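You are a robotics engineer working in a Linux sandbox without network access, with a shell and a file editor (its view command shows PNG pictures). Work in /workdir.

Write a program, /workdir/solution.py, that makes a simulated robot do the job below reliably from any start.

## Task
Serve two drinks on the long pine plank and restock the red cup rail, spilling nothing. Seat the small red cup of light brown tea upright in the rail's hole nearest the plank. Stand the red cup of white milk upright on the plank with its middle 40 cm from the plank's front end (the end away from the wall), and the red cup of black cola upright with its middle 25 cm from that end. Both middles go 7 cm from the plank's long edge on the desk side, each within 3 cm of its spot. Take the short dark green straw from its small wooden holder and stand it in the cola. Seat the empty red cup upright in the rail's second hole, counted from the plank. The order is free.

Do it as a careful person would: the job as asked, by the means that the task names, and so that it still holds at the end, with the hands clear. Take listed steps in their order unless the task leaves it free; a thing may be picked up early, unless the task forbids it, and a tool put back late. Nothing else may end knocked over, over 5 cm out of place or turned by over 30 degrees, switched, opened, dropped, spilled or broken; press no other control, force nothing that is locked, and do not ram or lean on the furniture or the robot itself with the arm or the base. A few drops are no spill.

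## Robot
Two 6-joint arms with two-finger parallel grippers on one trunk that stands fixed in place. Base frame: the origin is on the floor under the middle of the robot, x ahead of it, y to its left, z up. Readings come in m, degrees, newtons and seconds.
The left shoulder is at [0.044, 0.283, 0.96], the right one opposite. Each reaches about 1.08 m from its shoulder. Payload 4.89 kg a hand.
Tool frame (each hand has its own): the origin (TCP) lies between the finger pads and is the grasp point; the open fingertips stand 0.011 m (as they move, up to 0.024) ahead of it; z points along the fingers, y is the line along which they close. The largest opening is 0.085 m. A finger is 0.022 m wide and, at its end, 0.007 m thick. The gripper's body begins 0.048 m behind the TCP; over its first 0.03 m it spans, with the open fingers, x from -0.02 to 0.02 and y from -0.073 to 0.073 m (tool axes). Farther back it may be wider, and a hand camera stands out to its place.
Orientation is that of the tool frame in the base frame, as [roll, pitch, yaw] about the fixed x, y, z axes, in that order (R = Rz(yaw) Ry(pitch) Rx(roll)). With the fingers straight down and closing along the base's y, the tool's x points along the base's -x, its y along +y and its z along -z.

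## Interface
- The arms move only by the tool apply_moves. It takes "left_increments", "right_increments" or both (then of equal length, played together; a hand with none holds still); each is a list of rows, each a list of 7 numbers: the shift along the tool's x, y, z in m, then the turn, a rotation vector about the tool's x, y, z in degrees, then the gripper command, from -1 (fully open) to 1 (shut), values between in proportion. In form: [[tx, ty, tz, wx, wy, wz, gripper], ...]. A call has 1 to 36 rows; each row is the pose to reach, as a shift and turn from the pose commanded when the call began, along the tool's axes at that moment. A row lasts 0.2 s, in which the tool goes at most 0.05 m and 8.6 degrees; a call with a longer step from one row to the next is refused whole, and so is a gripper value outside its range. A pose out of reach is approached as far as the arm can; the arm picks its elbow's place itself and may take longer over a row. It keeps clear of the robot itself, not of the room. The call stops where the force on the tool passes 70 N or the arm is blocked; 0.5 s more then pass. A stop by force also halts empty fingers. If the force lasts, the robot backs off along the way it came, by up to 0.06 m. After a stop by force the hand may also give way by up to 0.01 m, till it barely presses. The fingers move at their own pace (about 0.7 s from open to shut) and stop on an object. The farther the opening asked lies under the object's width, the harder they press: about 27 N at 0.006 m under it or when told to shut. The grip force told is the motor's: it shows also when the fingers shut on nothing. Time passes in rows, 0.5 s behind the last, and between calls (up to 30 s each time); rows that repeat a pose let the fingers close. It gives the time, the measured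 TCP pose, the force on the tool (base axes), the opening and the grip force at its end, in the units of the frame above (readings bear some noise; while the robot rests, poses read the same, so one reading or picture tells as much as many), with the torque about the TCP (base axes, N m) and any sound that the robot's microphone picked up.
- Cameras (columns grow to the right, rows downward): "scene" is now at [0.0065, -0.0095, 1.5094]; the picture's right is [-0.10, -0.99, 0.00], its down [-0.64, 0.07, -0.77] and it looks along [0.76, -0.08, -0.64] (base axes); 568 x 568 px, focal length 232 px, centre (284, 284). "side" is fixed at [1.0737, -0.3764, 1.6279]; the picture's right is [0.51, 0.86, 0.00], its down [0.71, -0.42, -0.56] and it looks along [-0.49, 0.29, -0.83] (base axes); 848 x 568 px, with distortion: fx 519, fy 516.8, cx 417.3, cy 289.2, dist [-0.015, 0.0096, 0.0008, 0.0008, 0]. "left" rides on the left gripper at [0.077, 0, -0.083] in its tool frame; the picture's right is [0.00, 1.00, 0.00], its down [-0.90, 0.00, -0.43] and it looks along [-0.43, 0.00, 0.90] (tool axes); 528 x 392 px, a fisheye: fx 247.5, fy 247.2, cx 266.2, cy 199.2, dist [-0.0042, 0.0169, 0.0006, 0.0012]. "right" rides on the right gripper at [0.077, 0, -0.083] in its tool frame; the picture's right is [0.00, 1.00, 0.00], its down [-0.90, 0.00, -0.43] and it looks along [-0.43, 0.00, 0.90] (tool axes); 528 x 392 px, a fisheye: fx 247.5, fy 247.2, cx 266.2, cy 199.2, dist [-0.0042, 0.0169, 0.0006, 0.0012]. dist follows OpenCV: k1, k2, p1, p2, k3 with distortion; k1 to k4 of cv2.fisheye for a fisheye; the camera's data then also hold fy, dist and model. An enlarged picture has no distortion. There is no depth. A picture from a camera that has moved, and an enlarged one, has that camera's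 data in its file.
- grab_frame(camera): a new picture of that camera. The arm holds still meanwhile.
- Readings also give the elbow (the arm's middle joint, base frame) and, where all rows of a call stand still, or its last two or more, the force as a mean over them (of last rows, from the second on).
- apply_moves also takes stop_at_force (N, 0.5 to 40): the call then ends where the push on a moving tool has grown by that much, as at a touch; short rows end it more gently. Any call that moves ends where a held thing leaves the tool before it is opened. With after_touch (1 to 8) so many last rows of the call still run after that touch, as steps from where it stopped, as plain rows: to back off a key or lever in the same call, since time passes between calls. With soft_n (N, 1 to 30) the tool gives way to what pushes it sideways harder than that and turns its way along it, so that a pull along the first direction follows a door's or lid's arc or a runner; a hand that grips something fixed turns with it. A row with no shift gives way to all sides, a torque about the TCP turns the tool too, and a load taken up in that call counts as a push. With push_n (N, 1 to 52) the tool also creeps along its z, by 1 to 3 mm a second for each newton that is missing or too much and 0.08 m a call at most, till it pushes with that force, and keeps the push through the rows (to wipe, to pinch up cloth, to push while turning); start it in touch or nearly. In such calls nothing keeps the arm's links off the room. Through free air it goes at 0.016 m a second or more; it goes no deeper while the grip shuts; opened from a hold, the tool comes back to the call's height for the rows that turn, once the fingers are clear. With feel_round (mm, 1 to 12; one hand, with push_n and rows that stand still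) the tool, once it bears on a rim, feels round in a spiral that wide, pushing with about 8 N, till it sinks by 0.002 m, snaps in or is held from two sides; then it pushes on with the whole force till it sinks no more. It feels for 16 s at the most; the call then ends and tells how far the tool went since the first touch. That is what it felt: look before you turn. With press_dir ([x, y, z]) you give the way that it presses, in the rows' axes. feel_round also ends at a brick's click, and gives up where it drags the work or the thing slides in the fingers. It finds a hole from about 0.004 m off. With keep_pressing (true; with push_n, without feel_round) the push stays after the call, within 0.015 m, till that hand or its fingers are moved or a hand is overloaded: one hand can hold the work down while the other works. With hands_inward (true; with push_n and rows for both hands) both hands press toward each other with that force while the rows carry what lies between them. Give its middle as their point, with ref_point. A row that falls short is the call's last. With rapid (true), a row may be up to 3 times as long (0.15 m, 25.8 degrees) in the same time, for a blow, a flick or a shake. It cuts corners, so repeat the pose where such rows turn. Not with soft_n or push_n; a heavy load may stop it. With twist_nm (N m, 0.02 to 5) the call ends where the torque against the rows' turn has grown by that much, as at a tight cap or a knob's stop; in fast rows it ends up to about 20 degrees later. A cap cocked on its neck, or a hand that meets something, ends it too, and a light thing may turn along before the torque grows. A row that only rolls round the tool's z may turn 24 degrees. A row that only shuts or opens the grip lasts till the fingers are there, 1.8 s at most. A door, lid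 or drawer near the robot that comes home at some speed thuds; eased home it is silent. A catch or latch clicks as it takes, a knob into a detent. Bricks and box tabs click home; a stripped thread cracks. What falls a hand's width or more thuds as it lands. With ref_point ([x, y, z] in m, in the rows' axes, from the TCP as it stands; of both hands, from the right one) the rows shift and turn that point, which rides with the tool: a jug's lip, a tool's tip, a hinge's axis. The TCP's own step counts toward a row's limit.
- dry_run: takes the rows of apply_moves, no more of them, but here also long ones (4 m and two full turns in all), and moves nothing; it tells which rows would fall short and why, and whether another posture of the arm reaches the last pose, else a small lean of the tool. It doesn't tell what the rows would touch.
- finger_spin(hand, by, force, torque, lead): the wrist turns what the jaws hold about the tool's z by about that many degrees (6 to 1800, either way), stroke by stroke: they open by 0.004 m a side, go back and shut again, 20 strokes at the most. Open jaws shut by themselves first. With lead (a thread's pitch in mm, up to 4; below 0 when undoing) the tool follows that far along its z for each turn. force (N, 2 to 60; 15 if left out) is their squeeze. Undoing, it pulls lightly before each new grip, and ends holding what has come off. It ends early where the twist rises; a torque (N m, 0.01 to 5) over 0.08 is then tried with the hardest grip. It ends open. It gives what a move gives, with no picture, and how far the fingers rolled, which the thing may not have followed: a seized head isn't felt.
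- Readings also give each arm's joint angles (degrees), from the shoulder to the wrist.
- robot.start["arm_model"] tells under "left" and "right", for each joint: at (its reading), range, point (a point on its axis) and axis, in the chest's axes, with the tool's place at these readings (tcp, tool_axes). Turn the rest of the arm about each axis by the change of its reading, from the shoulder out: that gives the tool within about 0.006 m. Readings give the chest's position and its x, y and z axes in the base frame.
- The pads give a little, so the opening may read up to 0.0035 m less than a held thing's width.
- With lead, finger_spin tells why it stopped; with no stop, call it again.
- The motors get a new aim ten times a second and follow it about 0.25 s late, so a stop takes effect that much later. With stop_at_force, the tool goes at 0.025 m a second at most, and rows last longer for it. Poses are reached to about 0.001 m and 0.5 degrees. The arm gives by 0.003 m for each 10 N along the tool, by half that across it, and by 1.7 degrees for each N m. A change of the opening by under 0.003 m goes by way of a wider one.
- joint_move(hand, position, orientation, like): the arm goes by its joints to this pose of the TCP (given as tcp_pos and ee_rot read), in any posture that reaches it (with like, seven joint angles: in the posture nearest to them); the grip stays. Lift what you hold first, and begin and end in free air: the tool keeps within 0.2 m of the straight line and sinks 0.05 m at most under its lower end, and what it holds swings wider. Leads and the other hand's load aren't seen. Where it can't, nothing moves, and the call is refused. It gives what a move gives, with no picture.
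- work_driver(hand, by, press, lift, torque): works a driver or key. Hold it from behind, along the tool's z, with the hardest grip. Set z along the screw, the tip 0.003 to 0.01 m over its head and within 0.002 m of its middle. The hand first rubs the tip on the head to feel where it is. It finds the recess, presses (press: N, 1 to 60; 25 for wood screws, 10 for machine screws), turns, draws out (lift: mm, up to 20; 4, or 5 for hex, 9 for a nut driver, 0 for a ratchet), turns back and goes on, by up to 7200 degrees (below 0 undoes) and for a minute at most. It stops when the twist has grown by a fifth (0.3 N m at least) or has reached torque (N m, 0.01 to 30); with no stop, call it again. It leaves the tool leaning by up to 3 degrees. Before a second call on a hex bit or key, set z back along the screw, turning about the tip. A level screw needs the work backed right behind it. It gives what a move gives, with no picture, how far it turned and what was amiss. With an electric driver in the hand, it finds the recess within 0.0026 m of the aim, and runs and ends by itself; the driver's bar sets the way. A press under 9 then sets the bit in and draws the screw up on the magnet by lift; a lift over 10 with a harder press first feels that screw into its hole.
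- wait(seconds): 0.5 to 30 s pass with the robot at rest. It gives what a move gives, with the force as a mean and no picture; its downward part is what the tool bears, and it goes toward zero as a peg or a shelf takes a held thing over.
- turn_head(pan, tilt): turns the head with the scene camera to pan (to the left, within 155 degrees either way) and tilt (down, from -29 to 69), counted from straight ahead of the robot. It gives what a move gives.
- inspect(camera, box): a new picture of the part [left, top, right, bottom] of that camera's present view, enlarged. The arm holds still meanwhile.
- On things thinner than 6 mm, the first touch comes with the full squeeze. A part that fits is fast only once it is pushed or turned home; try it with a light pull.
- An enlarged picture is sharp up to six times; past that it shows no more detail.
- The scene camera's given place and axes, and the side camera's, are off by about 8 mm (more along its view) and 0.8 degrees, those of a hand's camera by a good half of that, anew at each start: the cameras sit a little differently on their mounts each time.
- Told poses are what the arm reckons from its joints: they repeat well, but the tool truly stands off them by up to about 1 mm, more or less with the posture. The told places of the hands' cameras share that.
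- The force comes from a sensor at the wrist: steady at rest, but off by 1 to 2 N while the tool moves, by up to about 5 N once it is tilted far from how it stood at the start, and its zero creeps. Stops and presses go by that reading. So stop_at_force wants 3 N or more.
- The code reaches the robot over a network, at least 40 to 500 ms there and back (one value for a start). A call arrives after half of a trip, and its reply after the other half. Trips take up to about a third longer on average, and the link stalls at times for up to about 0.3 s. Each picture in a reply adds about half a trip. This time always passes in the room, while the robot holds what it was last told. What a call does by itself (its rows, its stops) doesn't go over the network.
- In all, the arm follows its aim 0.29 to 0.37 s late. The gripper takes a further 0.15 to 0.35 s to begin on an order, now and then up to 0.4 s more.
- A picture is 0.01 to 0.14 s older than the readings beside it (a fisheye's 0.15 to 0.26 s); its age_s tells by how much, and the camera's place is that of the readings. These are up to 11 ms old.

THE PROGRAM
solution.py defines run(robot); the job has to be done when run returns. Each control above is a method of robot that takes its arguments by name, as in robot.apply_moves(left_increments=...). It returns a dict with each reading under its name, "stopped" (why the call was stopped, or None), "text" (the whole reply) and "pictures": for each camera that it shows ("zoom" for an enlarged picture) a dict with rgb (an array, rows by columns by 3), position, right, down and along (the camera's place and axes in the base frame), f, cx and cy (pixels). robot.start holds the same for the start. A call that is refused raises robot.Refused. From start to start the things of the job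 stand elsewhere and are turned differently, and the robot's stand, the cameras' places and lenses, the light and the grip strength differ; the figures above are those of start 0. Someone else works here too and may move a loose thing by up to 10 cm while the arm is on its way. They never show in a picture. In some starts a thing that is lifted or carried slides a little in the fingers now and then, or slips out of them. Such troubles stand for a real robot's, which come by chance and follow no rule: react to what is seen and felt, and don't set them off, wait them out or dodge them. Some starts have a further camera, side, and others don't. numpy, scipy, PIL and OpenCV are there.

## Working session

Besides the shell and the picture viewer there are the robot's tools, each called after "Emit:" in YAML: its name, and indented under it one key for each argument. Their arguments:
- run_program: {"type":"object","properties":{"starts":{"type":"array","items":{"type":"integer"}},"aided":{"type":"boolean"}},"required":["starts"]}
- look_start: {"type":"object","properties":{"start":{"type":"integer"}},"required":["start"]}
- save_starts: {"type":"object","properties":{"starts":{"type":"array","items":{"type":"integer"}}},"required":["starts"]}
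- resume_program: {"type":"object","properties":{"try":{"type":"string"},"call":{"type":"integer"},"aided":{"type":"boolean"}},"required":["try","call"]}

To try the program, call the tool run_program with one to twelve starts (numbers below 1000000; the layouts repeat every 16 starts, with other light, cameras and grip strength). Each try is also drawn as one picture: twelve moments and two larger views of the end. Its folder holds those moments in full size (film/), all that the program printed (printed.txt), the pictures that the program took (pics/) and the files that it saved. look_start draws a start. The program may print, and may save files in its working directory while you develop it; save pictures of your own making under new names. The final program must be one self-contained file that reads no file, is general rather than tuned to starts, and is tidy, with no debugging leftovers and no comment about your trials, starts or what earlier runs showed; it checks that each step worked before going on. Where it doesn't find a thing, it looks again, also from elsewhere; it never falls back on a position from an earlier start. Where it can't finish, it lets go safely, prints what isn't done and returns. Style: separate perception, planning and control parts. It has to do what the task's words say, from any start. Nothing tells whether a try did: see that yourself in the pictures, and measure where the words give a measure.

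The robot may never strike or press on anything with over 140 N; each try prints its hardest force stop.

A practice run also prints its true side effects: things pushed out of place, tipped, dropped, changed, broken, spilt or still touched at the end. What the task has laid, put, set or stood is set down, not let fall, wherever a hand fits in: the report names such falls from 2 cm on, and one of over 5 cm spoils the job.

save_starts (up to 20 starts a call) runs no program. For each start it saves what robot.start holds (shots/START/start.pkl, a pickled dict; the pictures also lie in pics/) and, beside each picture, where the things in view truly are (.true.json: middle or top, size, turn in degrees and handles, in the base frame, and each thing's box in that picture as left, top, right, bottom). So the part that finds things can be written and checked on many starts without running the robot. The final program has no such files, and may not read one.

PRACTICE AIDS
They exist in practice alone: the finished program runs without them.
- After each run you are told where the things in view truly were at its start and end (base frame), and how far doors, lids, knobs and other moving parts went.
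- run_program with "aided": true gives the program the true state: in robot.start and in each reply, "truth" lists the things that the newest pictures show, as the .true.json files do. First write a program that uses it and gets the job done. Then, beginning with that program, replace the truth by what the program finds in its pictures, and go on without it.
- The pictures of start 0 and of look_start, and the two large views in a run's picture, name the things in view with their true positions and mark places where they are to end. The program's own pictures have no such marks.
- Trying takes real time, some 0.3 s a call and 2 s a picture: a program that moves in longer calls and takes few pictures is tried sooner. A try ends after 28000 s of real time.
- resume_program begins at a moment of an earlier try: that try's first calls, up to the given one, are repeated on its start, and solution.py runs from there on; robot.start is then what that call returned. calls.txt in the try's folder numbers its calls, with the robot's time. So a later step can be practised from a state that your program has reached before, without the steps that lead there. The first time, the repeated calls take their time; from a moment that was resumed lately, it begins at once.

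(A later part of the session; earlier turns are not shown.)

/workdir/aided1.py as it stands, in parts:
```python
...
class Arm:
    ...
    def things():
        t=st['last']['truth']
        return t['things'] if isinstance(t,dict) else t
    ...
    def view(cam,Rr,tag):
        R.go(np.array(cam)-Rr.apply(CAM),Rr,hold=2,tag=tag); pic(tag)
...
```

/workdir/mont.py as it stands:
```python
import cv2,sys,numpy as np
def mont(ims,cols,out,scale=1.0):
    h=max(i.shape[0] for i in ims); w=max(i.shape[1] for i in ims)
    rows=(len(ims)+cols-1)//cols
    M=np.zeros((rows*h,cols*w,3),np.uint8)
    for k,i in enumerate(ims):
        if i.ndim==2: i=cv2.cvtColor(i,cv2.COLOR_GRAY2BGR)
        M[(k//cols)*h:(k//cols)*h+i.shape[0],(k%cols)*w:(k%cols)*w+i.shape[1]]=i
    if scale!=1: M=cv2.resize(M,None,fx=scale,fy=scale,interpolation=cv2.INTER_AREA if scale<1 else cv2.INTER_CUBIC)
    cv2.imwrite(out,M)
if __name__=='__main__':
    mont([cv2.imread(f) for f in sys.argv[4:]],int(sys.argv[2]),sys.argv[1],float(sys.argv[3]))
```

View /workdir/v/a.png

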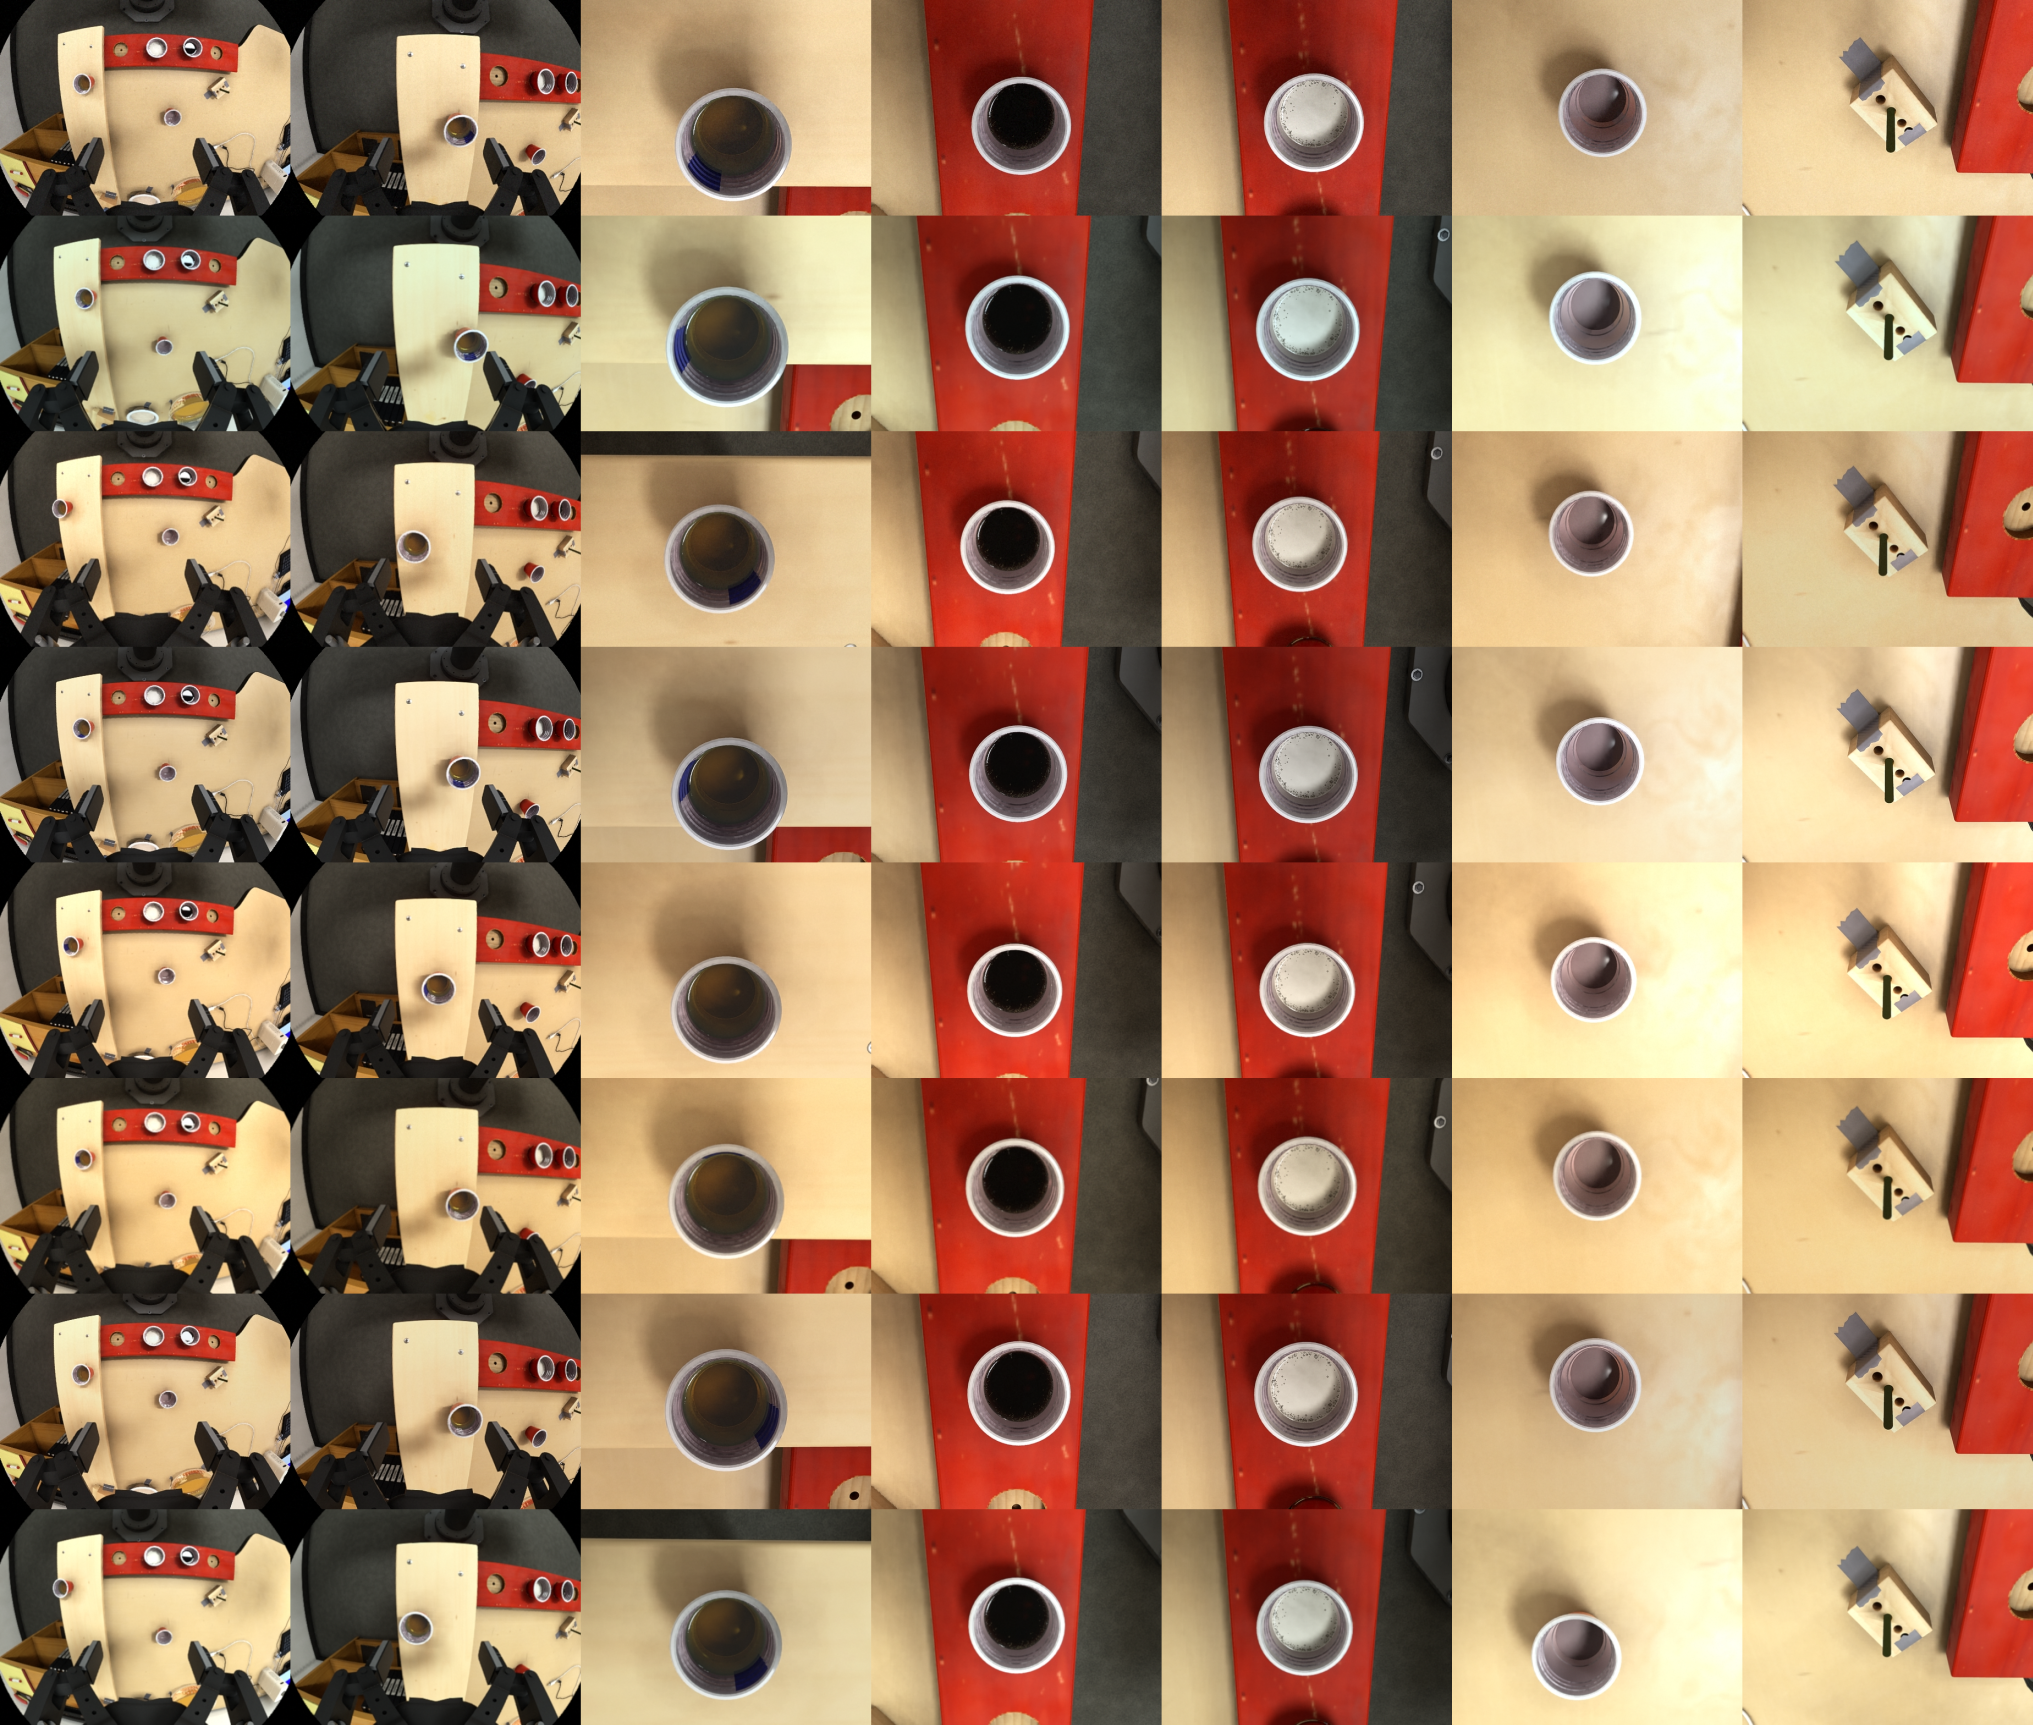

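```bash
cd /workdir; python3 - <<'E'
import pickle,cv2,glob,sys,numpy as np
from mont import mont
ims=[]
for d in sorted(glob.glob('/workdir/runs/004*')):
    log={e['tag']:e for e in pickle.load(open(d+'/log.pkl','rb'))}
    p=log['s0']['pic']; print(d[-7:],p['f'],p['fy'],p['cx'],p['cy'],p['dist'],p['rgb'].shape, np.round(log['s0']['rot'].T@(p['position']-log['s0']['tcp']),4),np.round(log['s0']['rot'].T@p['along'],3), log['scene']['pic']['f'])
    z=log['strawz1']['pic']['rgb'].astype(float); m=(z.sum(2)<190); m[:,:200]=0; m[:,330:]=0; m[:200]=0; m[420:]=0
    m=cv2.erode(m.astype(np.uint8),np.ones((7,7)))>0
    h=log['straw_held']['pic']['rgb'].astype(float)
    print('    straw',np.median(z[m],0),'gripper',np.median(h[330:380,120:200].reshape(-1,3),0),'noise',z[20:60,20:60].std((0,1)).round(1))
    if d[-2:] in('10','t7','t9'):
        for t,(x,y) in (('s1',(150,90)),('s1',(290,110)),('s3',(150,180)),('empty_held',(175,170)),('straw_held',(175,150)),('straw_done2',(175,90))):
            im=cv2.cvtColor(log[t]['pic']['rgb'],cv2.COLOR_RGB2BGR)[y:y+150,x:x+180]
            ims.append(cv2.resize(im,None,fx=3,fy=3,interpolation=cv2.INTER_NEAREST))
mont(ims,6,'/workdir/v/a.png',0.62)
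E
```

```text
_start1 247.5 247.2 266.2 199.2 [-0.0042  0.0169  0.0006  0.0012] (392, 528, 3) [ 0.0759 -0.0003 -0.0836] [-0.43   0.     0.903] 230.9
    straw [44. 44. 16.] gripper [20. 18. 15.] noise [4.9 4.9 3.9]
start10 247.5 247.2 266.2 199.2 [-0.0042  0.0169  0.0006  0.0012] (392, 528, 3) [ 0.0779  0.     -0.0835] [-0.429  0.001  0.903] 294.1
    straw [43. 48. 19.] gripper [14. 16. 15.] noise [3.6 4.1 3.3]
start12 247.5 247.2 266.2 199.2 [-0.0042  0.0169  0.0006  0.0012] (392, 528, 3) [ 0.0767 -0.0011 -0.0835] [-0.431 -0.     0.902] 219.8
    straw [44. 42. 17.] gripper [24. 18. 14.] noise [3.8 3.7 3. ]
start15 247.5 247.2 266.2 199.2 [-0.0042  0.0169  0.0006  0.0012] (392, 528, 3) [ 0.0781 -0.     -0.0831] [-0.432  0.     0.902] 270.9
    straw [50. 50. 18.] gripper [19. 17. 16.] noise [3.9 3.9 3.1]
_start3 247.5 247.2 266.2 199.2 [-0.0042  0.0169  0.0006  0.0012] (392, 528, 3) [ 0.078   0.0004 -0.0835] [-0.43  -0.001  0.903] 257.2
    straw [53. 52. 21.] gripper [21. 17. 14.] noise [4.6 4.4 3.3]
_start5 247.5 247.2 266.2 199.2 [-0.0042  0.0169  0.0006  0.0012] (392, 528, 3) [ 0.0773 -0.001  -0.0835] [-0.43   0.002  0.903] 233.6
    straw [42. 40. 15.] gripper [22. 17. 13.] noise [3.8 3.7 2.8]
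_start7 247.5 247.2 266.2 199.2 [-0.0042  0.0169  0.0006  0.0012] (392, 528, 3) [ 0.0764  0.0007 -0.0834] [-0.431  0.001  0.902] 279.2
    straw [40. 38. 15.] gripper [15. 13. 11.] noise [3.3 3.2 2.7]
_start9 247.5 247.2 266.2 199.2 [-0.0042  0.0169  0.0006  0.0012] (392, 528, 3) [ 0.0759 -0.0001 -0.0835] [-0.429 -0.001  0.903] 291.7
    straw [46. 50. 19.] gripper [19. 18. 15.] noise [3.3 3.4 2.7]
```

View /workdir/v/a.png

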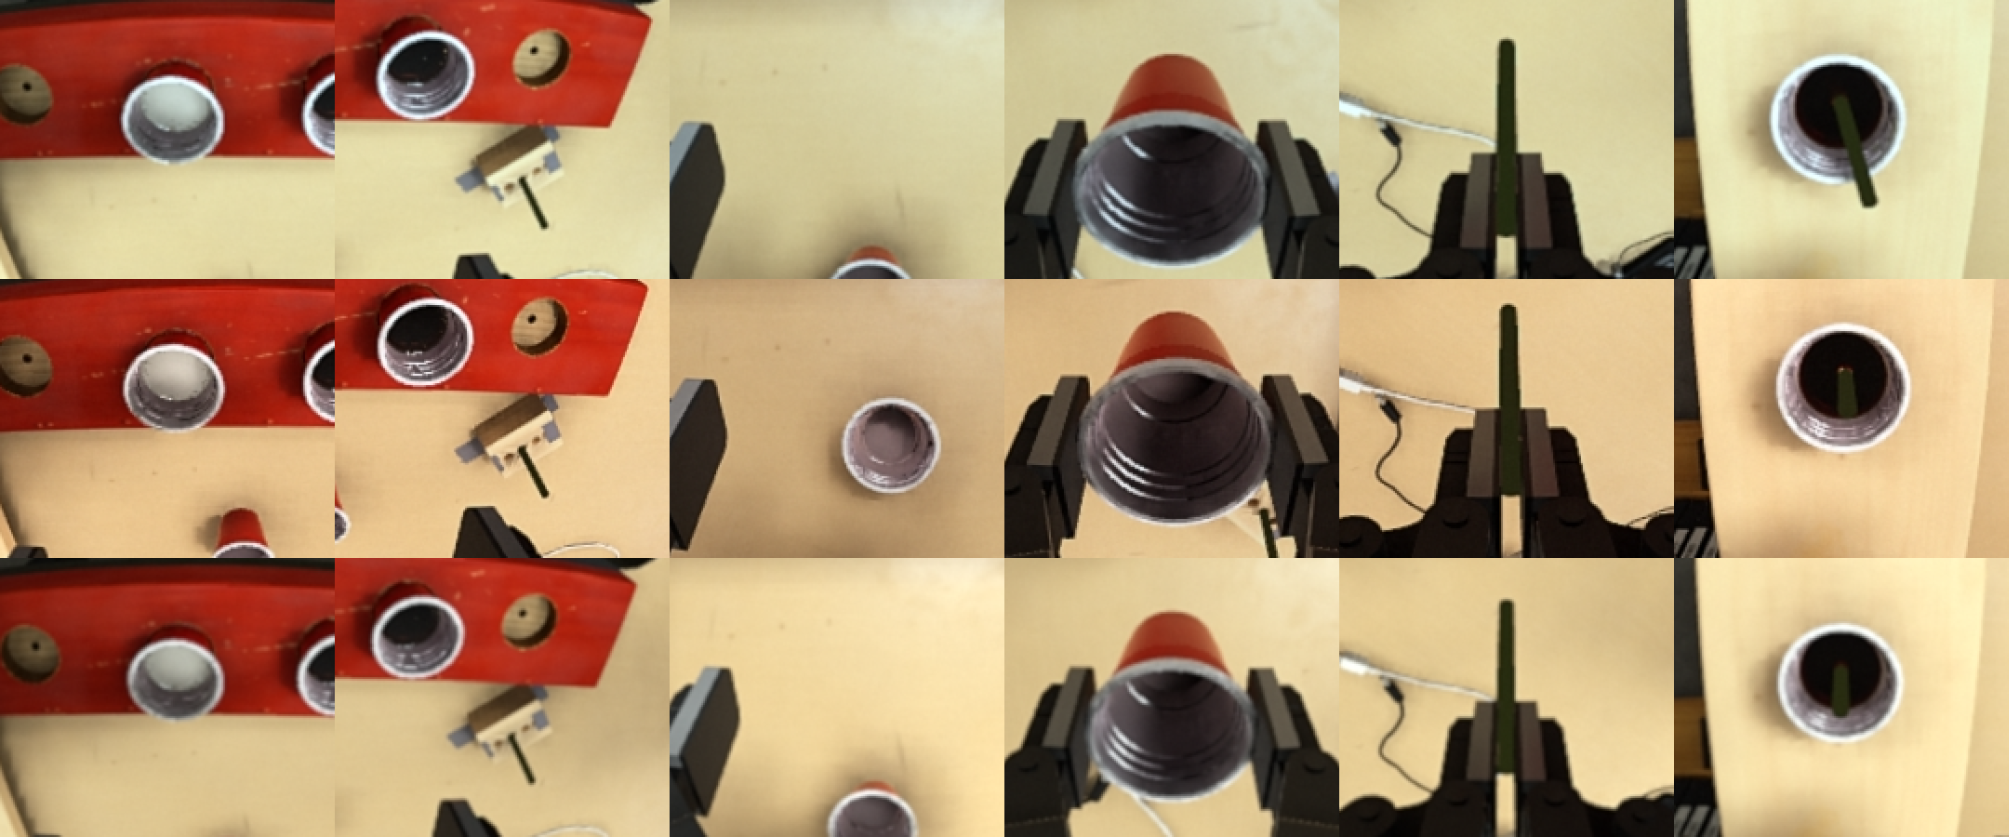

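```bash
cd /workdir; mkdir -p src; cat > src/p1.py <<'E'
from dataclasses import dataclass

import cv2
import numpy as np
from scipy import ndimage
from scipy.optimize import least_squares, linear_sum_assignment
from scipy.spatial.transform import Rotation

UP = np.array([0.0, 0.0, 1.0])

RIM_RADIUS = 0.0245
RIM_CREST = 0.0232
CUP_HEIGHT = 0.047
HOLE_RADIUS = 0.0205


def unit(vector):
    return vector / np.linalg.norm(vector, axis=-1, keepdims=True)


def at_height(point, z):
    return np.array([point[0], point[1], z])


def flat_distance(a, b):
    return float(np.hypot(a[0] - b[0], a[1] - b[1]))


def compass(count):
    """Evenly spread horizontal unit vectors."""
    angles = np.linspace(0, 2 * np.pi, count, endpoint=False)
    return np.stack([np.cos(angles), np.sin(angles), np.zeros(count)], axis=1)


class View:
    """A picture and the geometry that ties its pixels to the base frame."""

    def __init__(self, picture, mount=np.zeros(6), gripper=None):
        self.rgb = picture["rgb"].astype(np.float32)
        self.focal = np.array([picture["f"], picture.get("fy", picture["f"])])
        self.middle = np.array([picture["cx"], picture["cy"]])
        self.fisheye = picture["dist"] if picture.get("model") == "fisheye" else None
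        self.told_eye = np.array(picture["position"], float)
        self.told_axes = Rotation.from_matrix(
            np.transpose([picture["right"], picture["down"], picture["along"]])).as_matrix()
        self.gripper = gripper
        self.remount(mount)

    def remount(self, mount):
        """Correct the told camera pose by a shift and a turn in the camera's own axes."""
        self.eye = self.told_eye + self.told_axes @ mount[:3]
        self.axes = self.told_axes @ Rotation.from_rotvec(mount[3:]).as_matrix()

    def project(self, points):
        local = (points - self.eye) @ self.axes
        if self.fisheye is None:
            return self.middle + self.focal * local[..., :2] / np.maximum(local[..., 2:], 1e-3)
        side = np.maximum(np.linalg.norm(local[..., :2], axis=-1, keepdims=True), 1e-9)
        angle = np.arctan2(side, local[..., 2:])
        bent = angle * np.polyval([*self.fisheye[::-1], 1.0], angle ** 2)
        return self.middle + self.focal * local[..., :2] * bent / side

    def colours(self, points):
        """Colours seen towards a 2-D grid of points."""
        pixels = self.project(points).astype(np.float32)
        return cv2.remap(self.rgb, pixels, None, cv2.INTER_LINEAR)

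    def shows(self, points):
        """Whether points lie inside the picture and are not behind the gripper."""
        pixels = self.project(points)
        inside = np.all((pixels > 1) & (pixels < np.array(self.rgb.shape[1::-1]) - 2), axis=-1)
        if self.fisheye is not None:
            inside &= np.linalg.norm((pixels - self.middle) / self.focal, axis=-1) < 1.1
        if self.gripper is not None:
            inside &= ~self.gripper.hides(self.eye, points)
        return inside

    def slide(self, point, z):
        """The point at height z on the line of sight through `point`."""
        return self.eye + (point - self.eye) * (z - self.eye[2]) / (point[2] - self.eye[2])


@dataclass
class Gripper:
    """Pose and opening of the gripper at the moment of a picture."""
    position: np.ndarray
    axes: np.ndarray
    opening: float

    def hides(self, eye, points):
        eye = (eye - self.position) @ self.axes
        sight = (points - self.position) @ self.axes - eye
        hidden = np.zeros(points.shape[:-1], bool)
        for face in (0.013, -0.013):
            share = (face - eye[0]) / np.minimum(sight[..., 0], -1e-6)
            across = np.abs(eye[1] + share * sight[..., 1]) - self.opening / 2
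            depth = eye[2] + share * sight[..., 2]
            pad = (depth < fingertip_reach(self.opening) + 0.002) & (across > -0.001) & (across < 0.012)
            links = (depth < -0.005) & (across > -0.001) & (across < 0.05)
            hidden |= (share < 1) & (pad | links | (depth < -0.04))
        return hidden


def fingertip_reach(opening):
    """How far the fingertips stand ahead of the TCP at this opening."""
    return 0.024 - 0.013 * (opening / 0.085) ** 2.5


class Plan:
    """A view redrawn as seen from straight above, on the horizontal plane through `centre`."""

    def __init__(self, view, centre, reach, step=0.001):
        ticks = np.arange(-reach, reach, step)
        x, y = np.meshgrid(centre[0] + ticks, centre[1] + ticks, indexing="ij")
        self.step = step
        self.points = np.stack([x, y, np.full_like(x, centre[2])], axis=-1)
        self.valid = view.shows(self.points)
        self.rgb = view.colours(self.points)


def whiteness(rgb):
    """High on the cups' white rims, low on wood, red paint and dark things."""
    return rgb[..., 2] - 0.5 * rgb[..., 0]


def redness(rgb):
    """Over 0.4 on the rail and the cups' walls, near zero on wood and grey."""
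    red, green, blue = np.moveaxis(rgb, -1, 0)
    return (red - green - np.abs(green - blue)) / (red + 25)


def disc(radius):
    size = 2 * int(round(radius)) + 1
    return cv2.getStructuringElement(cv2.MORPH_ELLIPSE, (size, size))


@dataclass
class Ring:
    """A horizontal circle found in one view; its distance follows from its apparent size."""
    view: View
    centre: np.ndarray
    support: float


def rim_crest(rgb, blur):
    return -ndimage.gaussian_filter1d(whiteness(rgb), blur, axis=1, order=2, mode="nearest") * blur ** 2 / 2.0


def paint_edge(rgb, blur):
    return ndimage.gaussian_filter1d(redness(rgb), blur, axis=1, order=1, mode="nearest") * blur / 0.04


def trace_ring(view, guess, radius, response):
    """Fit a horizontal circle of known radius to the peaks of `response` along its spokes."""
    spokes = compass(72)
    design = np.column_stack([spokes[:, :2], np.ones(len(spokes))])
    offsets = np.arange(-0.007, 0.007, 0.0001)
    centre = np.array(guess, float)
    for window in (0.0035, 0.002, 0.0015, 0.0015):
        points = centre + spokes[:, None] * (radius + offsets)[None, :, None]
        seen = view.shows(centre + spokes * radius)
        strength = response(view.colours(points), 9)
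        peaks = (strength == ndimage.maximum_filter1d(strength, 5, axis=1)) & (np.abs(offsets) <= window)
        strength = np.where(peaks, strength, 0)
        found = offsets[strength.argmax(axis=1)]
        usable = seen & (strength.max(axis=1) > 1)
        if usable.mean() < 0.4:
            return None
        misfit = found - np.median(found[usable])
        for scale in (0.003, 0.0015, 0.0008, 0.0005, 0.0005):
            weight = usable / (1 + (misfit / scale) ** 2)
            fit = np.linalg.lstsq(design * weight[:, None], found * weight, rcond=None)[0]
            misfit = found - design @ fit
        centre = view.eye + (centre + [fit[0], fit[1], 0] - view.eye) * radius / (radius + fit[2])
    return Ring(view, centre, float(np.mean(usable & (np.abs(misfit) < 0.0007))))


def find_rims(view, around, reach, heights):
    """Rims of upright cups within `reach` of a point, between two heights."""
    plan = Plan(view, view.slide(around, np.mean(heights)), reach + 0.04, 0.00125)
    crest = cv2.morphologyEx(cv2.GaussianBlur(whiteness(plan.rgb), (0, 0), 0.6), cv2.MORPH_TOPHAT, disc(3))
    crest = crest / (cv2.dilate(crest, disc(3)) + 8) * plan.valid
    drop = view.eye[2] - np.mean(heights)
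    smallest, largest = (RIM_CREST / plan.step * drop / max(view.eye[2] - z, 0.05) for z in heights)
    radii = np.arange(smallest - 0.5, largest + 1)
    ticks = np.arange(-int(largest) - 6, int(largest) + 7)
    distance = np.hypot(*np.meshgrid(ticks, ticks))
    scores = []
    for radius in radii:
        on, off = (np.exp(-(distance - r) ** 2) for r in (radius, radius + 3))
        scores.append(cv2.filter2D(crest, -1, on / on.sum() - off / off.sum()))
    best, which = np.max(scores, axis=0), np.argmax(scores, axis=0)
    rims = []
    for spot in map(tuple, np.argwhere((best > 0.2) & (best == cv2.dilate(best, np.ones((31, 31)))))):
        guess = view.eye + (plan.points[spot] - view.eye) * RIM_CREST / (radii[which[spot]] * plan.step)
        ring = trace_ring(view, guess, RIM_CREST, rim_crest)
        if ring and ring.support > 0.6 and flat_distance(ring.centre, around) < reach + 0.01:
            ring.score = best[spot]
            rims.append(ring)
    return rims


def red_patches(plan):
    """Masks of the red regions of a plan, the largest first."""
    red = (redness(cv2.GaussianBlur(plan.rgb, (0, 0), 0.8)) > 0.35) & plan.valid
    labels, count = ndimage.label(ndimage.binary_opening(red))
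    areas = np.bincount(labels.ravel())[1:]
    return [labels == index + 1 for index in np.argsort(-areas)[:6]]


def find_holes(view, around, reach):
    """Free holes of the rail; `around` lies at about the height of the rail's top."""
    plan = Plan(view, around, reach + 0.04, 0.00125)
    holes = []
    for patch in red_patches(plan)[:1]:
        labels, count = ndimage.label(ndimage.binary_opening(
            ndimage.binary_fill_holes(ndimage.binary_closing(patch, iterations=2)) & ~patch, iterations=3))
        for index in range(1, count + 1):
            blob = labels == index
            radius = plan.step * np.sqrt(blob.sum() / np.pi)
            red, _, blue = np.mean(plan.rgb[blob], axis=0)
            if not 0.7 < radius / HOLE_RADIUS < 1.4 or blue > 0.7 * red:
                continue
            guess = view.eye + (plan.points[blob].mean(axis=0) - view.eye) * HOLE_RADIUS / radius
            ring = trace_ring(view, guess, HOLE_RADIUS, paint_edge)
            if ring and ring.support > 0.6:
                ring.score = blue / red
                holes.append(ring)
    return holes
E
cat > t1.py <<'E'
import pickle,glob,sys,time,numpy as np
sys.path.insert(0,'src')
from p1 import *
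np.set_printoptions(precision=1,suppress=True,linewidth=200)
for d in sorted(glob.glob('runs/004*')):
    L=pickle.load(open(d+'/log.pkl','rb')); log={e['tag']:e for e in L}
    rel=np.array([e['rot'].T@(e['pic']['position']-e['tcp']) for e in L[1:]])
    T=log['s0']['truth']; T=T['things'] if isinstance(T,dict) else T
    h1=np.array([t for t in T if t['name'].startswith('fourth')][0]['top'])
    cups=[np.array(t['centre'])+[0,0,.0235] for t in T if t['name'].endswith('cup')]
    marks=cups+[h1+[0,0,.013],h1+[-0.008,0.268,.013]]
    obs=[];views=[]; t0=time.time(); s=''
    for tag in 's0 s1 s2 s3 s4 p0 p1'.split():
        e=log[tag]; v=View(e['pic'],gripper=Gripper(e['tcp'],e['rot'],e['width'])); views.append(v)
        s+=' |'
        for kind,rs in (('c',find_rims(v,h1+[0.1,0.08,0.04],0.33,(0.78,0.875))),('h',find_holes(v,h1+[0,0.13,0.013],0.2))):
            for r in rs:
                k=np.argmin([np.linalg.norm(r.centre-m) for m in marks]); 
                ok=flat_distance(v.slide(r.centre,marks[k][2]),marks[k])<0.015
                s+=f" {kind}{k if ok else 'X'}:{r.support:.1f}/{r.score:.2f}"
                if ok: obs.append((v,k,v.project(r.centre),np.linalg.norm(r.centre-v.eye)))
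    print(d,'cam-tcp std',rel.std(0)*1000,f'{time.time()-t0:.1f}s'); print(s)
    for usef in (0,1):
        def res(x):
            for v in views: v.remount(x[:6])
            P=x[7:].reshape(-1,3)
            return np.concatenate([((v.project(P[k])-v.middle)*(1+x[6]*usef)+v.middle-px) for v,k,px,_ in obs]+[x[:3]/0.005*.4,x[3:6]/0.01*.4,[x[6]]])
        r=least_squares(res,np.r_[np.zeros(7),np.ravel(marks)],loss='soft_l1',f_scale=0.5)
        res(r.x);P=r.x[7:].reshape(-1,3)
        print('  mount',r.x[:3]*1000,np.degrees(r.x[3:6]).round(2).tolist(),f'f {r.x[6]:.4f} rms {r.fun.std():.2f}',*((P-marks)*1000))
    print('  radii',[round(np.mean([np.linalg.norm(P[k]-v.eye)/dd for v,k,px,dd in obs if k==j])*(RIM_CREST if j<4 else HOLE_RADIUS)*1000,2).item() for j in range(6)])
E
python3 t1.py
```

```text
runs/004_start1 cam-tcp std [0.5 0.6 0.2] 2.2s
 | c2:1.0/0.60 c1:1.0/0.53 c0:1.0/0.59 c3:1.0/0.59 h5:0.7/0.52 h4:0.8/0.51 | c2:1.0/0.64 c1:1.0/0.46 c0:0.8/0.54 c3:0.7/0.60 h5:0.9/0.48 h4:0.7/0.42 | c2:1.0/0.67 c1:1.0/0.52 c3:1.0/0.60 h5:0.9/0.52 h4:0.8/0.49 | c2:1.0/0.66 c1:1.0/0.51 c0:1.0/0.62 c3:1.0/0.54 h5:0.9/0.51 h4:0.9/0.48 | c2:1.0/0.68 c1:1.0/0.58 c3:1.0/0.60 h5:0.7/0.51 h4:1.0/0.50 | c2:0.9/0.62 c1:1.0/0.53 c0:1.0/0.64 h4:0.9/0.52 | c2:0.9/0.66 c1:1.0/0.57 c0:1.0/0.66 c3:0.9/0.60 h4:0.8/0.51
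  mount [-1.8 -3.4 -1.9] [0.1, -0.19, -0.26] f 0.0000 rms 0.24 [ 1.3 -0.8 -1. ] [ 0.9 -1.1 -0.7] [ 0.8 -0.6 -0.4] [ 1.2 -0.8 -1. ] [ 1.4 -0.9  0.9] [ 6.2 -3.4  0.7]
  mount [-1.7 -3.6 -0.9] [0.08, -0.22, -0.25] f -0.0030 rms 0.24 [ 1.2 -0.8 -1. ] [ 0.9 -1.  -0.7] [ 0.8 -0.7 -0.3] [ 1.1 -0.8 -0.9] [ 1.3 -0.9  0.9] [ 6.2 -3.5  0.7]
  radii [23.13, 23.39, 23.28, 23.23, 20.37, 20.0]
runs/004_start10 cam-tcp std [0.5 0.5 0.2] 2.2s
 | c2:1.0/0.59 c1:1.0/0.49 c0:1.0/0.61 c3:1.0/0.58 h5:0.7/0.55 h4:0.9/0.56 | c2:1.0/0.64 c1:1.0/0.57 c0:0.9/0.58 h5:0.9/0.52 h4:0.7/0.46 | c2:1.0/0.70 c1:1.0/0.54 c0:0.6/0.38 c3:1.0/0.62 h5:0.9/0.57 h4:0.9/0.53 | c2:1.0/0.69 c1:1.0/0.52 c0:1.0/0.62 h5:0.8/0.55 h4:0.8/0.52 | c2:1.0/0.67 c1:1.0/0.62 c3:0.9/0.66 h5:0.7/0.56 h4:0.9/0.55 | c2:0.9/0.65 c1:1.0/0.56 c0:0.9/0.64 h4:0.8/0.57 | c2:0.9/0.61 c1:1.0/0.56 c0:1.0/0.57 c3:0.7/0.48 h4:0.8/0.54
  mount [ 1.2 -0.9  7. ] [-0.15, 0.12, -0.19] f 0.0000 rms 0.25 [-2.5  0.3 -1.4] [-2.6 -0.5 -1.4] [-2.7 -0.4 -1.2] [-3.1 -0.3 -2.1] [-2.3 -0.2  0. ] [ 2.6 -3.6  0. ]
  mount [ 1.1 -0.8  6.4] [-0.13, 0.14, -0.2] f 0.0018 rms 0.25 [-2.5  0.3 -1.4] [-2.6 -0.5 -1.3] [-2.7 -0.3 -1.2] [-3.1 -0.3 -2.1] [-2.2 -0.2  0. ] [ 2.6 -3.5  0. ]
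  radii [23.23, 23.45, 23.32, 23.21, 20.25, 20.17]
runs/004_start12 cam-tcp std [0.5 0.4 0.2] 2.2s
 | c2:1.0/0.57 c1:1.0/0.47 c0:1.0/0.61 c3:1.0/0.57 hX:0.8/0.48 h4:0.8/0.48 | c2:1.0/0.60 c1:1.0/0.47 c0:0.8/0.61 cX:0.8/0.58 hX:0.8/0.45 h4:0.7/0.39 | c2:1.0/0.67 c1:1.0/0.47 cX:1.0/0.56 h5:0.9/0.49 h4:0.7/0.45 | c2:1.0/0.61 c1:1.0/0.50 c0:0.8/0.65 c3:1.0/0.59 h5:0.9/0.47 h4:0.8/0.45 | c2:1.0/0.67 c1:1.0/0.58 c3:1.0/0.58 h4:0.8/0.47 hX:0.8/0.47 | cX:1.0/0.61 cX:1.0/0.53 c0:1.0/0.62 h4:0.8/0.48 | cX:0.8/0.64 cX:1.0/0.54 c0:1.0/0.60 cX:0.9/0.62 h4:0.7/0.46
  mount [  2.7   3.5 -10.6] [-0.23, 0.71, -0.19] f 0.0000 rms 0.22 [-0.2 -0.5 -1.3] [-0.5 -0.6 -1.2] [-0.6 -0.2 -0.9] [-0.2 -0.3 -2. ] [-0.1 -0.3  0. ] [ 4.4 -2.6  0.2]
  mount [ 2.6  3.2 -9.1] [-0.27, 0.75, -0.19] f -0.0045 rms 0.21 [-0.3 -0.5 -1.4] [-0.5 -0.6 -1.2] [-0.6 -0.2 -0.9] [-0.4 -0.3 -1.7] [-0.2 -0.3 -0. ] [ 4.4 -2.6  0.3]
  radii [23.26, 23.33, 23.18, 23.18, 20.11, 20.38]
runs/004_start15 cam-tcp std [0.5 0.5 0.2] 2.3s
 | c2:1.0/0.64 c1:1.0/0.53 c0:0.9/0.64 c3:1.0/0.59 h5:0.7/0.52 h4:0.8/0.53 | c2:1.0/0.59 c1:0.9/0.48 c0:0.7/0.59 c3:0.7/0.59 h5:1.0/0.49 h4:0.7/0.43 | c2:1.0/0.65 c1:1.0/0.50 c3:0.9/0.59 h5:0.9/0.53 h4:0.9/0.49 | c2:1.0/0.66 c1:1.0/0.47 c0:1.0/0.63 c3:0.7/0.42 h5:0.9/0.51 h4:0.9/0.49 | c2:1.0/0.66 c1:1.0/0.57 c3:1.0/0.58 h5:0.8/0.51 h4:0.9/0.51 | c2:1.0/0.65 c1:1.0/0.55 c0:1.0/0.64 h4:1.0/0.53 | c2:0.8/0.63 c1:1.0/0.52 c0:1.0/0.58 c3:0.9/0.59 h4:0.9/0.51
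  mount [-1.1 -3.3 -2. ] [0.49, 0.29, 0.02] f -0.0000 rms 0.23 [-0.9  0.4 -1.4] [-0.9 -0.1 -1.5] [-0.9  0.3 -1.1] [-1.  -0.1 -1.3] [-0.6  0.1  0.3] [ 4.6 -2.5  0.1]
  mount [-1.1 -3.4 -1.7] [0.48, 0.28, 0.02] f -0.0008 rms 0.23 [-0.9  0.4 -1.4] [-0.9 -0.1 -1.5] [-0.9  0.3 -1.1] [-1.  -0.1 -1.2] [-0.6  0.1  0.3] [ 4.7 -2.5  0.1]
  radii [23.13, 23.38, 23.28, 23.27, 20.39, 20.1]
runs/004_start3 cam-tcp std [0.6 0.4 0.3] 2.3s
 | c2:1.0/0.67 c1:1.0/0.48 c0:1.0/0.58 c3:1.0/0.54 hX:0.7/0.47 h4:0.9/0.48 | c2:1.0/0.62 c1:1.0/0.53 c0:0.8/0.59 c3:0.7/0.60 h5:0.9/0.44 h4:0.8/0.37 | c2:1.0/0.69 c1:1.0/0.51 c3:1.0/0.65 h5:0.8/0.49 h4:0.8/0.45 | c2:1.0/0.62 c1:1.0/0.51 c0:1.0/0.67 c3:1.0/0.59 hX:0.8/0.47 h4:0.8/0.45 | c2:1.0/0.63 c1:1.0/0.60 c3:1.0/0.62 h5:0.8/0.46 h4:0.8/0.46 | cX:0.9/0.61 c1:1.0/0.52 c0:1.0/0.64 h4:0.9/0.47 | cX:0.9/0.64 c1:1.0/0.58 c0:1.0/0.62 c3:0.9/0.60 h4:0.8/0.46
  mount [ 0.2 -4.8 -9.6] [-0.03, 0.22, 0.12] f 0.0000 rms 0.18 [-1.3  0.  -0.6] [-1.2 -0.5 -0.8] [-1.1 -0.1 -0.6] [-1.1 -0.6 -1.3] [-0.9 -0.3  0.7] [ 4.4 -2.9  0.6]
  mount [ 0.2 -4.9 -8.6] [-0.05, 0.22, 0.13] f -0.0030 rms 0.18 [-1.3  0.  -0.7] [-1.2 -0.5 -0.8] [-1.1 -0.1 -0.6] [-1.2 -0.6 -1.2] [-0.9 -0.3  0.6] [ 4.4 -2.9  0.6]
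  radii [23.19, 23.34, 23.24, 23.14, 20.19, 20.4]
runs/004_start5 cam-tcp std [0.3 0.6 0.2] 2.2s
 | c2:1.0/0.61 c1:1.0/0.50 c0:1.0/0.56 c3:1.0/0.59 h5:0.9/0.44 h4:0.9/0.44 | c2:1.0/0.64 c1:1.0/0.50 c0:0.8/0.52 h4:0.7/0.35 h5:0.8/0.41 | c2:1.0/0.65 c1:1.0/0.49 c3:1.0/0.62 h5:0.8/0.44 h4:0.7/0.41 | c2:1.0/0.66 c1:1.0/0.52 c0:1.0/0.61 c3:0.8/0.50 h5:0.7/0.43 h4:0.8/0.41 | c2:1.0/0.64 c1:1.0/0.59 c3:1.0/0.60 h5:0.8/0.44 | c2:0.8/0.62 c1:1.0/0.58 c0:1.0/0.61 h4:0.8/0.44 | c2:0.8/0.60 c1:1.0/0.52 c0:1.0/0.61 c3:0.9/0.53
  mount [ 1.1  4.8 -3.4] [-0.06, 0.05, -0.57] f -0.0000 rms 0.29 [-0.4 -0.4 -0.6] [-0.4 -0.7 -0.6] [-0.5 -0.2 -0.2] [-0.4 -0.4 -0.2] [ 0.1 -0.2 -0.7] [ 5.2 -4.6  1. ]
  mount [ 1.3  4.6 -2. ] [-0.11, 0.01, -0.56] f -0.0045 rms 0.28 [-0.5 -0.5 -0.7] [-0.4 -0.6 -0.7] [-0.4 -0.2 -0.1] [-0.5 -0.4  0.1] [ 0.  -0.3 -0.8] [ 5.3 -4.6  1. ]
  radii [23.08, 23.37, 23.19, 23.1, 19.65, 19.26]
runs/004_start7 cam-tcp std [0.3 0.6 0.2] 2.2s
 | c2:1.0/0.56 c1:1.0/0.52 c0:1.0/0.59 c3:1.0/0.53 h5:0.8/0.49 h4:0.8/0.49 | c2:1.0/0.59 c1:1.0/0.48 c0:0.9/0.60 c3:0.9/0.59 h5:1.0/0.45 h4:0.7/0.40 | c2:1.0/0.70 c1:1.0/0.54 c3:1.0/0.58 h5:0.9/0.49 h4:0.8/0.46 | c2:1.0/0.67 c1:1.0/0.53 c0:1.0/0.63 c3:1.0/0.61 h5:0.9/0.47 h4:0.9/0.44 | c2:1.0/0.66 c1:1.0/0.62 c3:1.0/0.60 h5:0.8/0.48 h4:0.8/0.46 | c2:0.9/0.61 c1:1.0/0.54 c0:1.0/0.65 h4:0.9/0.49 | c2:0.8/0.66 c1:1.0/0.56 c0:1.0/0.60 c3:0.9/0.62 h5:0.6/0.37 h4:0.9/0.46
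  mount [-1.2  6.8  6.7] [0.25, 0.55, 0.18] f 0.0000 rms 0.17 [ 0.6  0.7 -1.1] [ 0.2  0.3 -1. ] [ 0.1  0.6 -0.7] [ 0.2  0.5 -1.3] [0.4 0.4 0.3] [ 5.3 -2.2  1. ]
  mount [-1.3  7.   6. ] [0.28, 0.58, 0.17] f 0.0024 rms 0.17 [ 0.6  0.8 -1.1] [ 0.2  0.3 -0.9] [ 0.1  0.7 -0.7] [ 0.2  0.5 -1.4] [0.5 0.5 0.3] [ 5.3 -2.2  0.9]
  radii [23.32, 23.47, 23.31, 23.32, 20.41, 20.7]
runs/004_start9 cam-tcp std [0.4 0.4 0.2] 2.2s
 | c2:1.0/0.60 c1:1.0/0.48 c0:1.0/0.61 c3:1.0/0.57 hX:0.9/0.51 h4:1.0/0.52 | c2:1.0/0.63 c1:1.0/0.53 c0:0.9/0.57 c3:0.7/0.53 h5:0.8/0.47 h4:0.8/0.41 | c2:1.0/0.71 c1:1.0/0.50 c3:1.0/0.60 h4:0.8/0.49 h5:0.8/0.53 | c2:1.0/0.68 c1:1.0/0.45 c0:0.9/0.63 h4:0.8/0.48 h5:0.7/0.50 | c2:1.0/0.67 c1:1.0/0.62 c3:1.0/0.62 h4:0.8/0.51 h5:0.8/0.51 | cX:0.9/0.61 c1:1.0/0.52 c0:1.0/0.67 h4:0.8/0.52 | cX:0.8/0.63 c1:1.0/0.52 c0:1.0/0.59 c3:0.8/0.53 h4:0.6/0.51
  mount [ 0.5  0.1 -7.4] [-0.09, 0.35, -0.37] f -0.0000 rms 0.23 [ 0.8 -0.3 -1.9] [ 0.6 -0.7 -2.3] [ 0.6 -0.3 -2. ] [ 0.5 -0.6 -2.8] [ 1.1 -0.6 -1.2] [ 6.  -4.2 -0.9]
  mount [ 0.5 -0.  -6.7] [-0.1, 0.35, -0.37] f -0.0019 rms 0.22 [ 0.8 -0.3 -1.9] [ 0.6 -0.7 -2.3] [ 0.6 -0.4 -2.1] [ 0.5 -0.6 -2.7] [ 1.1 -0.6 -1.2] [ 6.  -4.2 -0.9]
  radii [23.2, 23.36, 23.23, 23.1, 20.14, 19.48]
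```

```bash
cd /workdir; cat > t2.py <<'E'
import pickle,glob,sys,time,numpy as np
sys.path.insert(0,'src')
from p1 import *
np.set_printoptions(precision=1,suppress=True,linewidth=200)
L=pickle.load(open('runs/004_start10/log.pkl','rb'))
for e in L[1:14]:
    A=np.transpose([e['pic'][k] for k in('right','down','along')])
    print(e['tag'],(e['pic']['position']-e['tcp']-e['rot']@[0.077,0,-0.0835])*1000, Rotation.from_matrix(e['rot'].T@A).as_rotvec(degrees=True).round(2).tolist())
E
python3 t2.py; grep -h -A1 -E " (s[0-4]|p[01]) " runs/004_start10/printed.txt | cut -c1-110
```

```text
s0 [-0.9  0.   0.1] [-19.96, -19.9, 88.39]
s1 [-0.9 -0.1 -0.1] [-19.94, -19.91, 88.39]
s2 [-1.3 -0.2 -0.2] [-19.9, -20.01, 88.37]
s3 [-1.5 -0.1  0.1] [-19.97, -19.96, 88.4]
s4 [-1.   0.  -0.2] [-20.12, -19.95, 88.37]
p0 [-1.2  0.1  0.2] [-19.97, -19.88, 88.43]
p1 [-1.4 -0.2 -0. ] [-19.99, -19.91, 88.39]
tea_over [-1.3  0.2  0.2] [-20.01, -19.97, 88.34]
tea_overz [-1.3  0.2  0.2] [-20.01, -19.97, 88.34]
tea_hover [-1.3  0.2  0.2] [-20.02, -19.97, 88.35]
tea_down [-1.2  0.4  0.2] [-20.0, -19.95, 88.35]
tea_held [-1.3  0.2  0.1] [-20.03, -19.97, 88.35]
tea_low [-1.3  0.2  0. ] [-19.99, -19.97, 88.35]
   7.0 s0         pos [0.6385 0.0081 1.0538] err [ 0.1  0.1 -0.4] rot [ 0.1  0.1 -0.1] w 0.0853 ff 0.2 F [-0.3
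  10.3 s1         pos [0.4966 0.0481 0.9593] err [-0.1  0.1 -0.1] rot [-0.2  0.2 -0.2] w 0.0853 ff 0.1 F [-0.4
  14.4 s2         pos [0.531  0.0346 0.9766] err [-0.  -0.3  0.1] rot [-0.1 -0.  -0. ] w 0.0853 ff 0.2 F [-0.3
  18.5 s3         pos [0.6589 0.0682 0.9213] err [-0.2  0.2  0.1] rot [ 0.1  0.1 -0.1] w 0.0853 ff 0.0 F [0.1,
  23.2 s4         pos [0.5221 0.1028 0.9762] err [ 0.  -0.3 -0.3] rot [-0.  -0.1 -0.1] w 0.0853 ff 0.0 F [0.7,
  27.6 p0         pos [ 0.5882 -0.1799  0.9306] err [ 0.3  0.1 -0.2] rot [ 0.1 -0.1  0.2] w 0.0853 ff 0.0 F [-
  30.7 p1         pos [ 0.7278 -0.1798  0.9733] err [0.3 0.2 0.2] rot [0.1 0.  0.3] w 0.0853 ff 0.0 F [-0.2, 0
== tea
```

```bash
cd /workdir; cat > t3.py <<'E'
import pickle,glob,sys,time,numpy as np
sys.path.insert(0,'src')
from p1 import *
from mont import mont
ims=[]
for d in ['runs/004_start10','runs/004_start5','runs/004_start9']:
    L=pickle.load(open(d+'/log.pkl','rb')); log={e['tag']:e for e in L}
    g=np.mean([log[t]['pic']['rgb'][372:390,230:300].reshape(-1,3).mean(0) for t in('s0','s1','s2')],0); print(g/g[1])
    for tag in 's0 s1 s2 s4 straw_over straw_done2'.split():
        rgb=cv2.GaussianBlur(log[tag]['pic']['rgb'].astype(np.float32),(0,0),0.7)/(g/g[1])**0.7
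        R,G,B=np.moveaxis(np.log(rgb+10),-1,0)
        sc=np.minimum((G-B)/0.3,(G-R+0.12)/0.08)
        out=log[tag]['pic']['rgb'][...,::-1].copy()
        out[(sc>0.7)&(rgb[...,1]<110)]=(255,128,0); out[(sc>1)&(rgb[...,1]<110)]=(0,255,0); out[(sc>1.5)&(rgb[...,1]<110)]=(255,0,255)
        ims.append(out[40:340,130:480])
mont(ims,6,'v/a.png',0.95)
E
python3 t3.py
```

```text
[0.95105311 1.         0.95336693]
[1.16390966 1.         0.80283577]
[1.01568493 1.         0.91976473]
```

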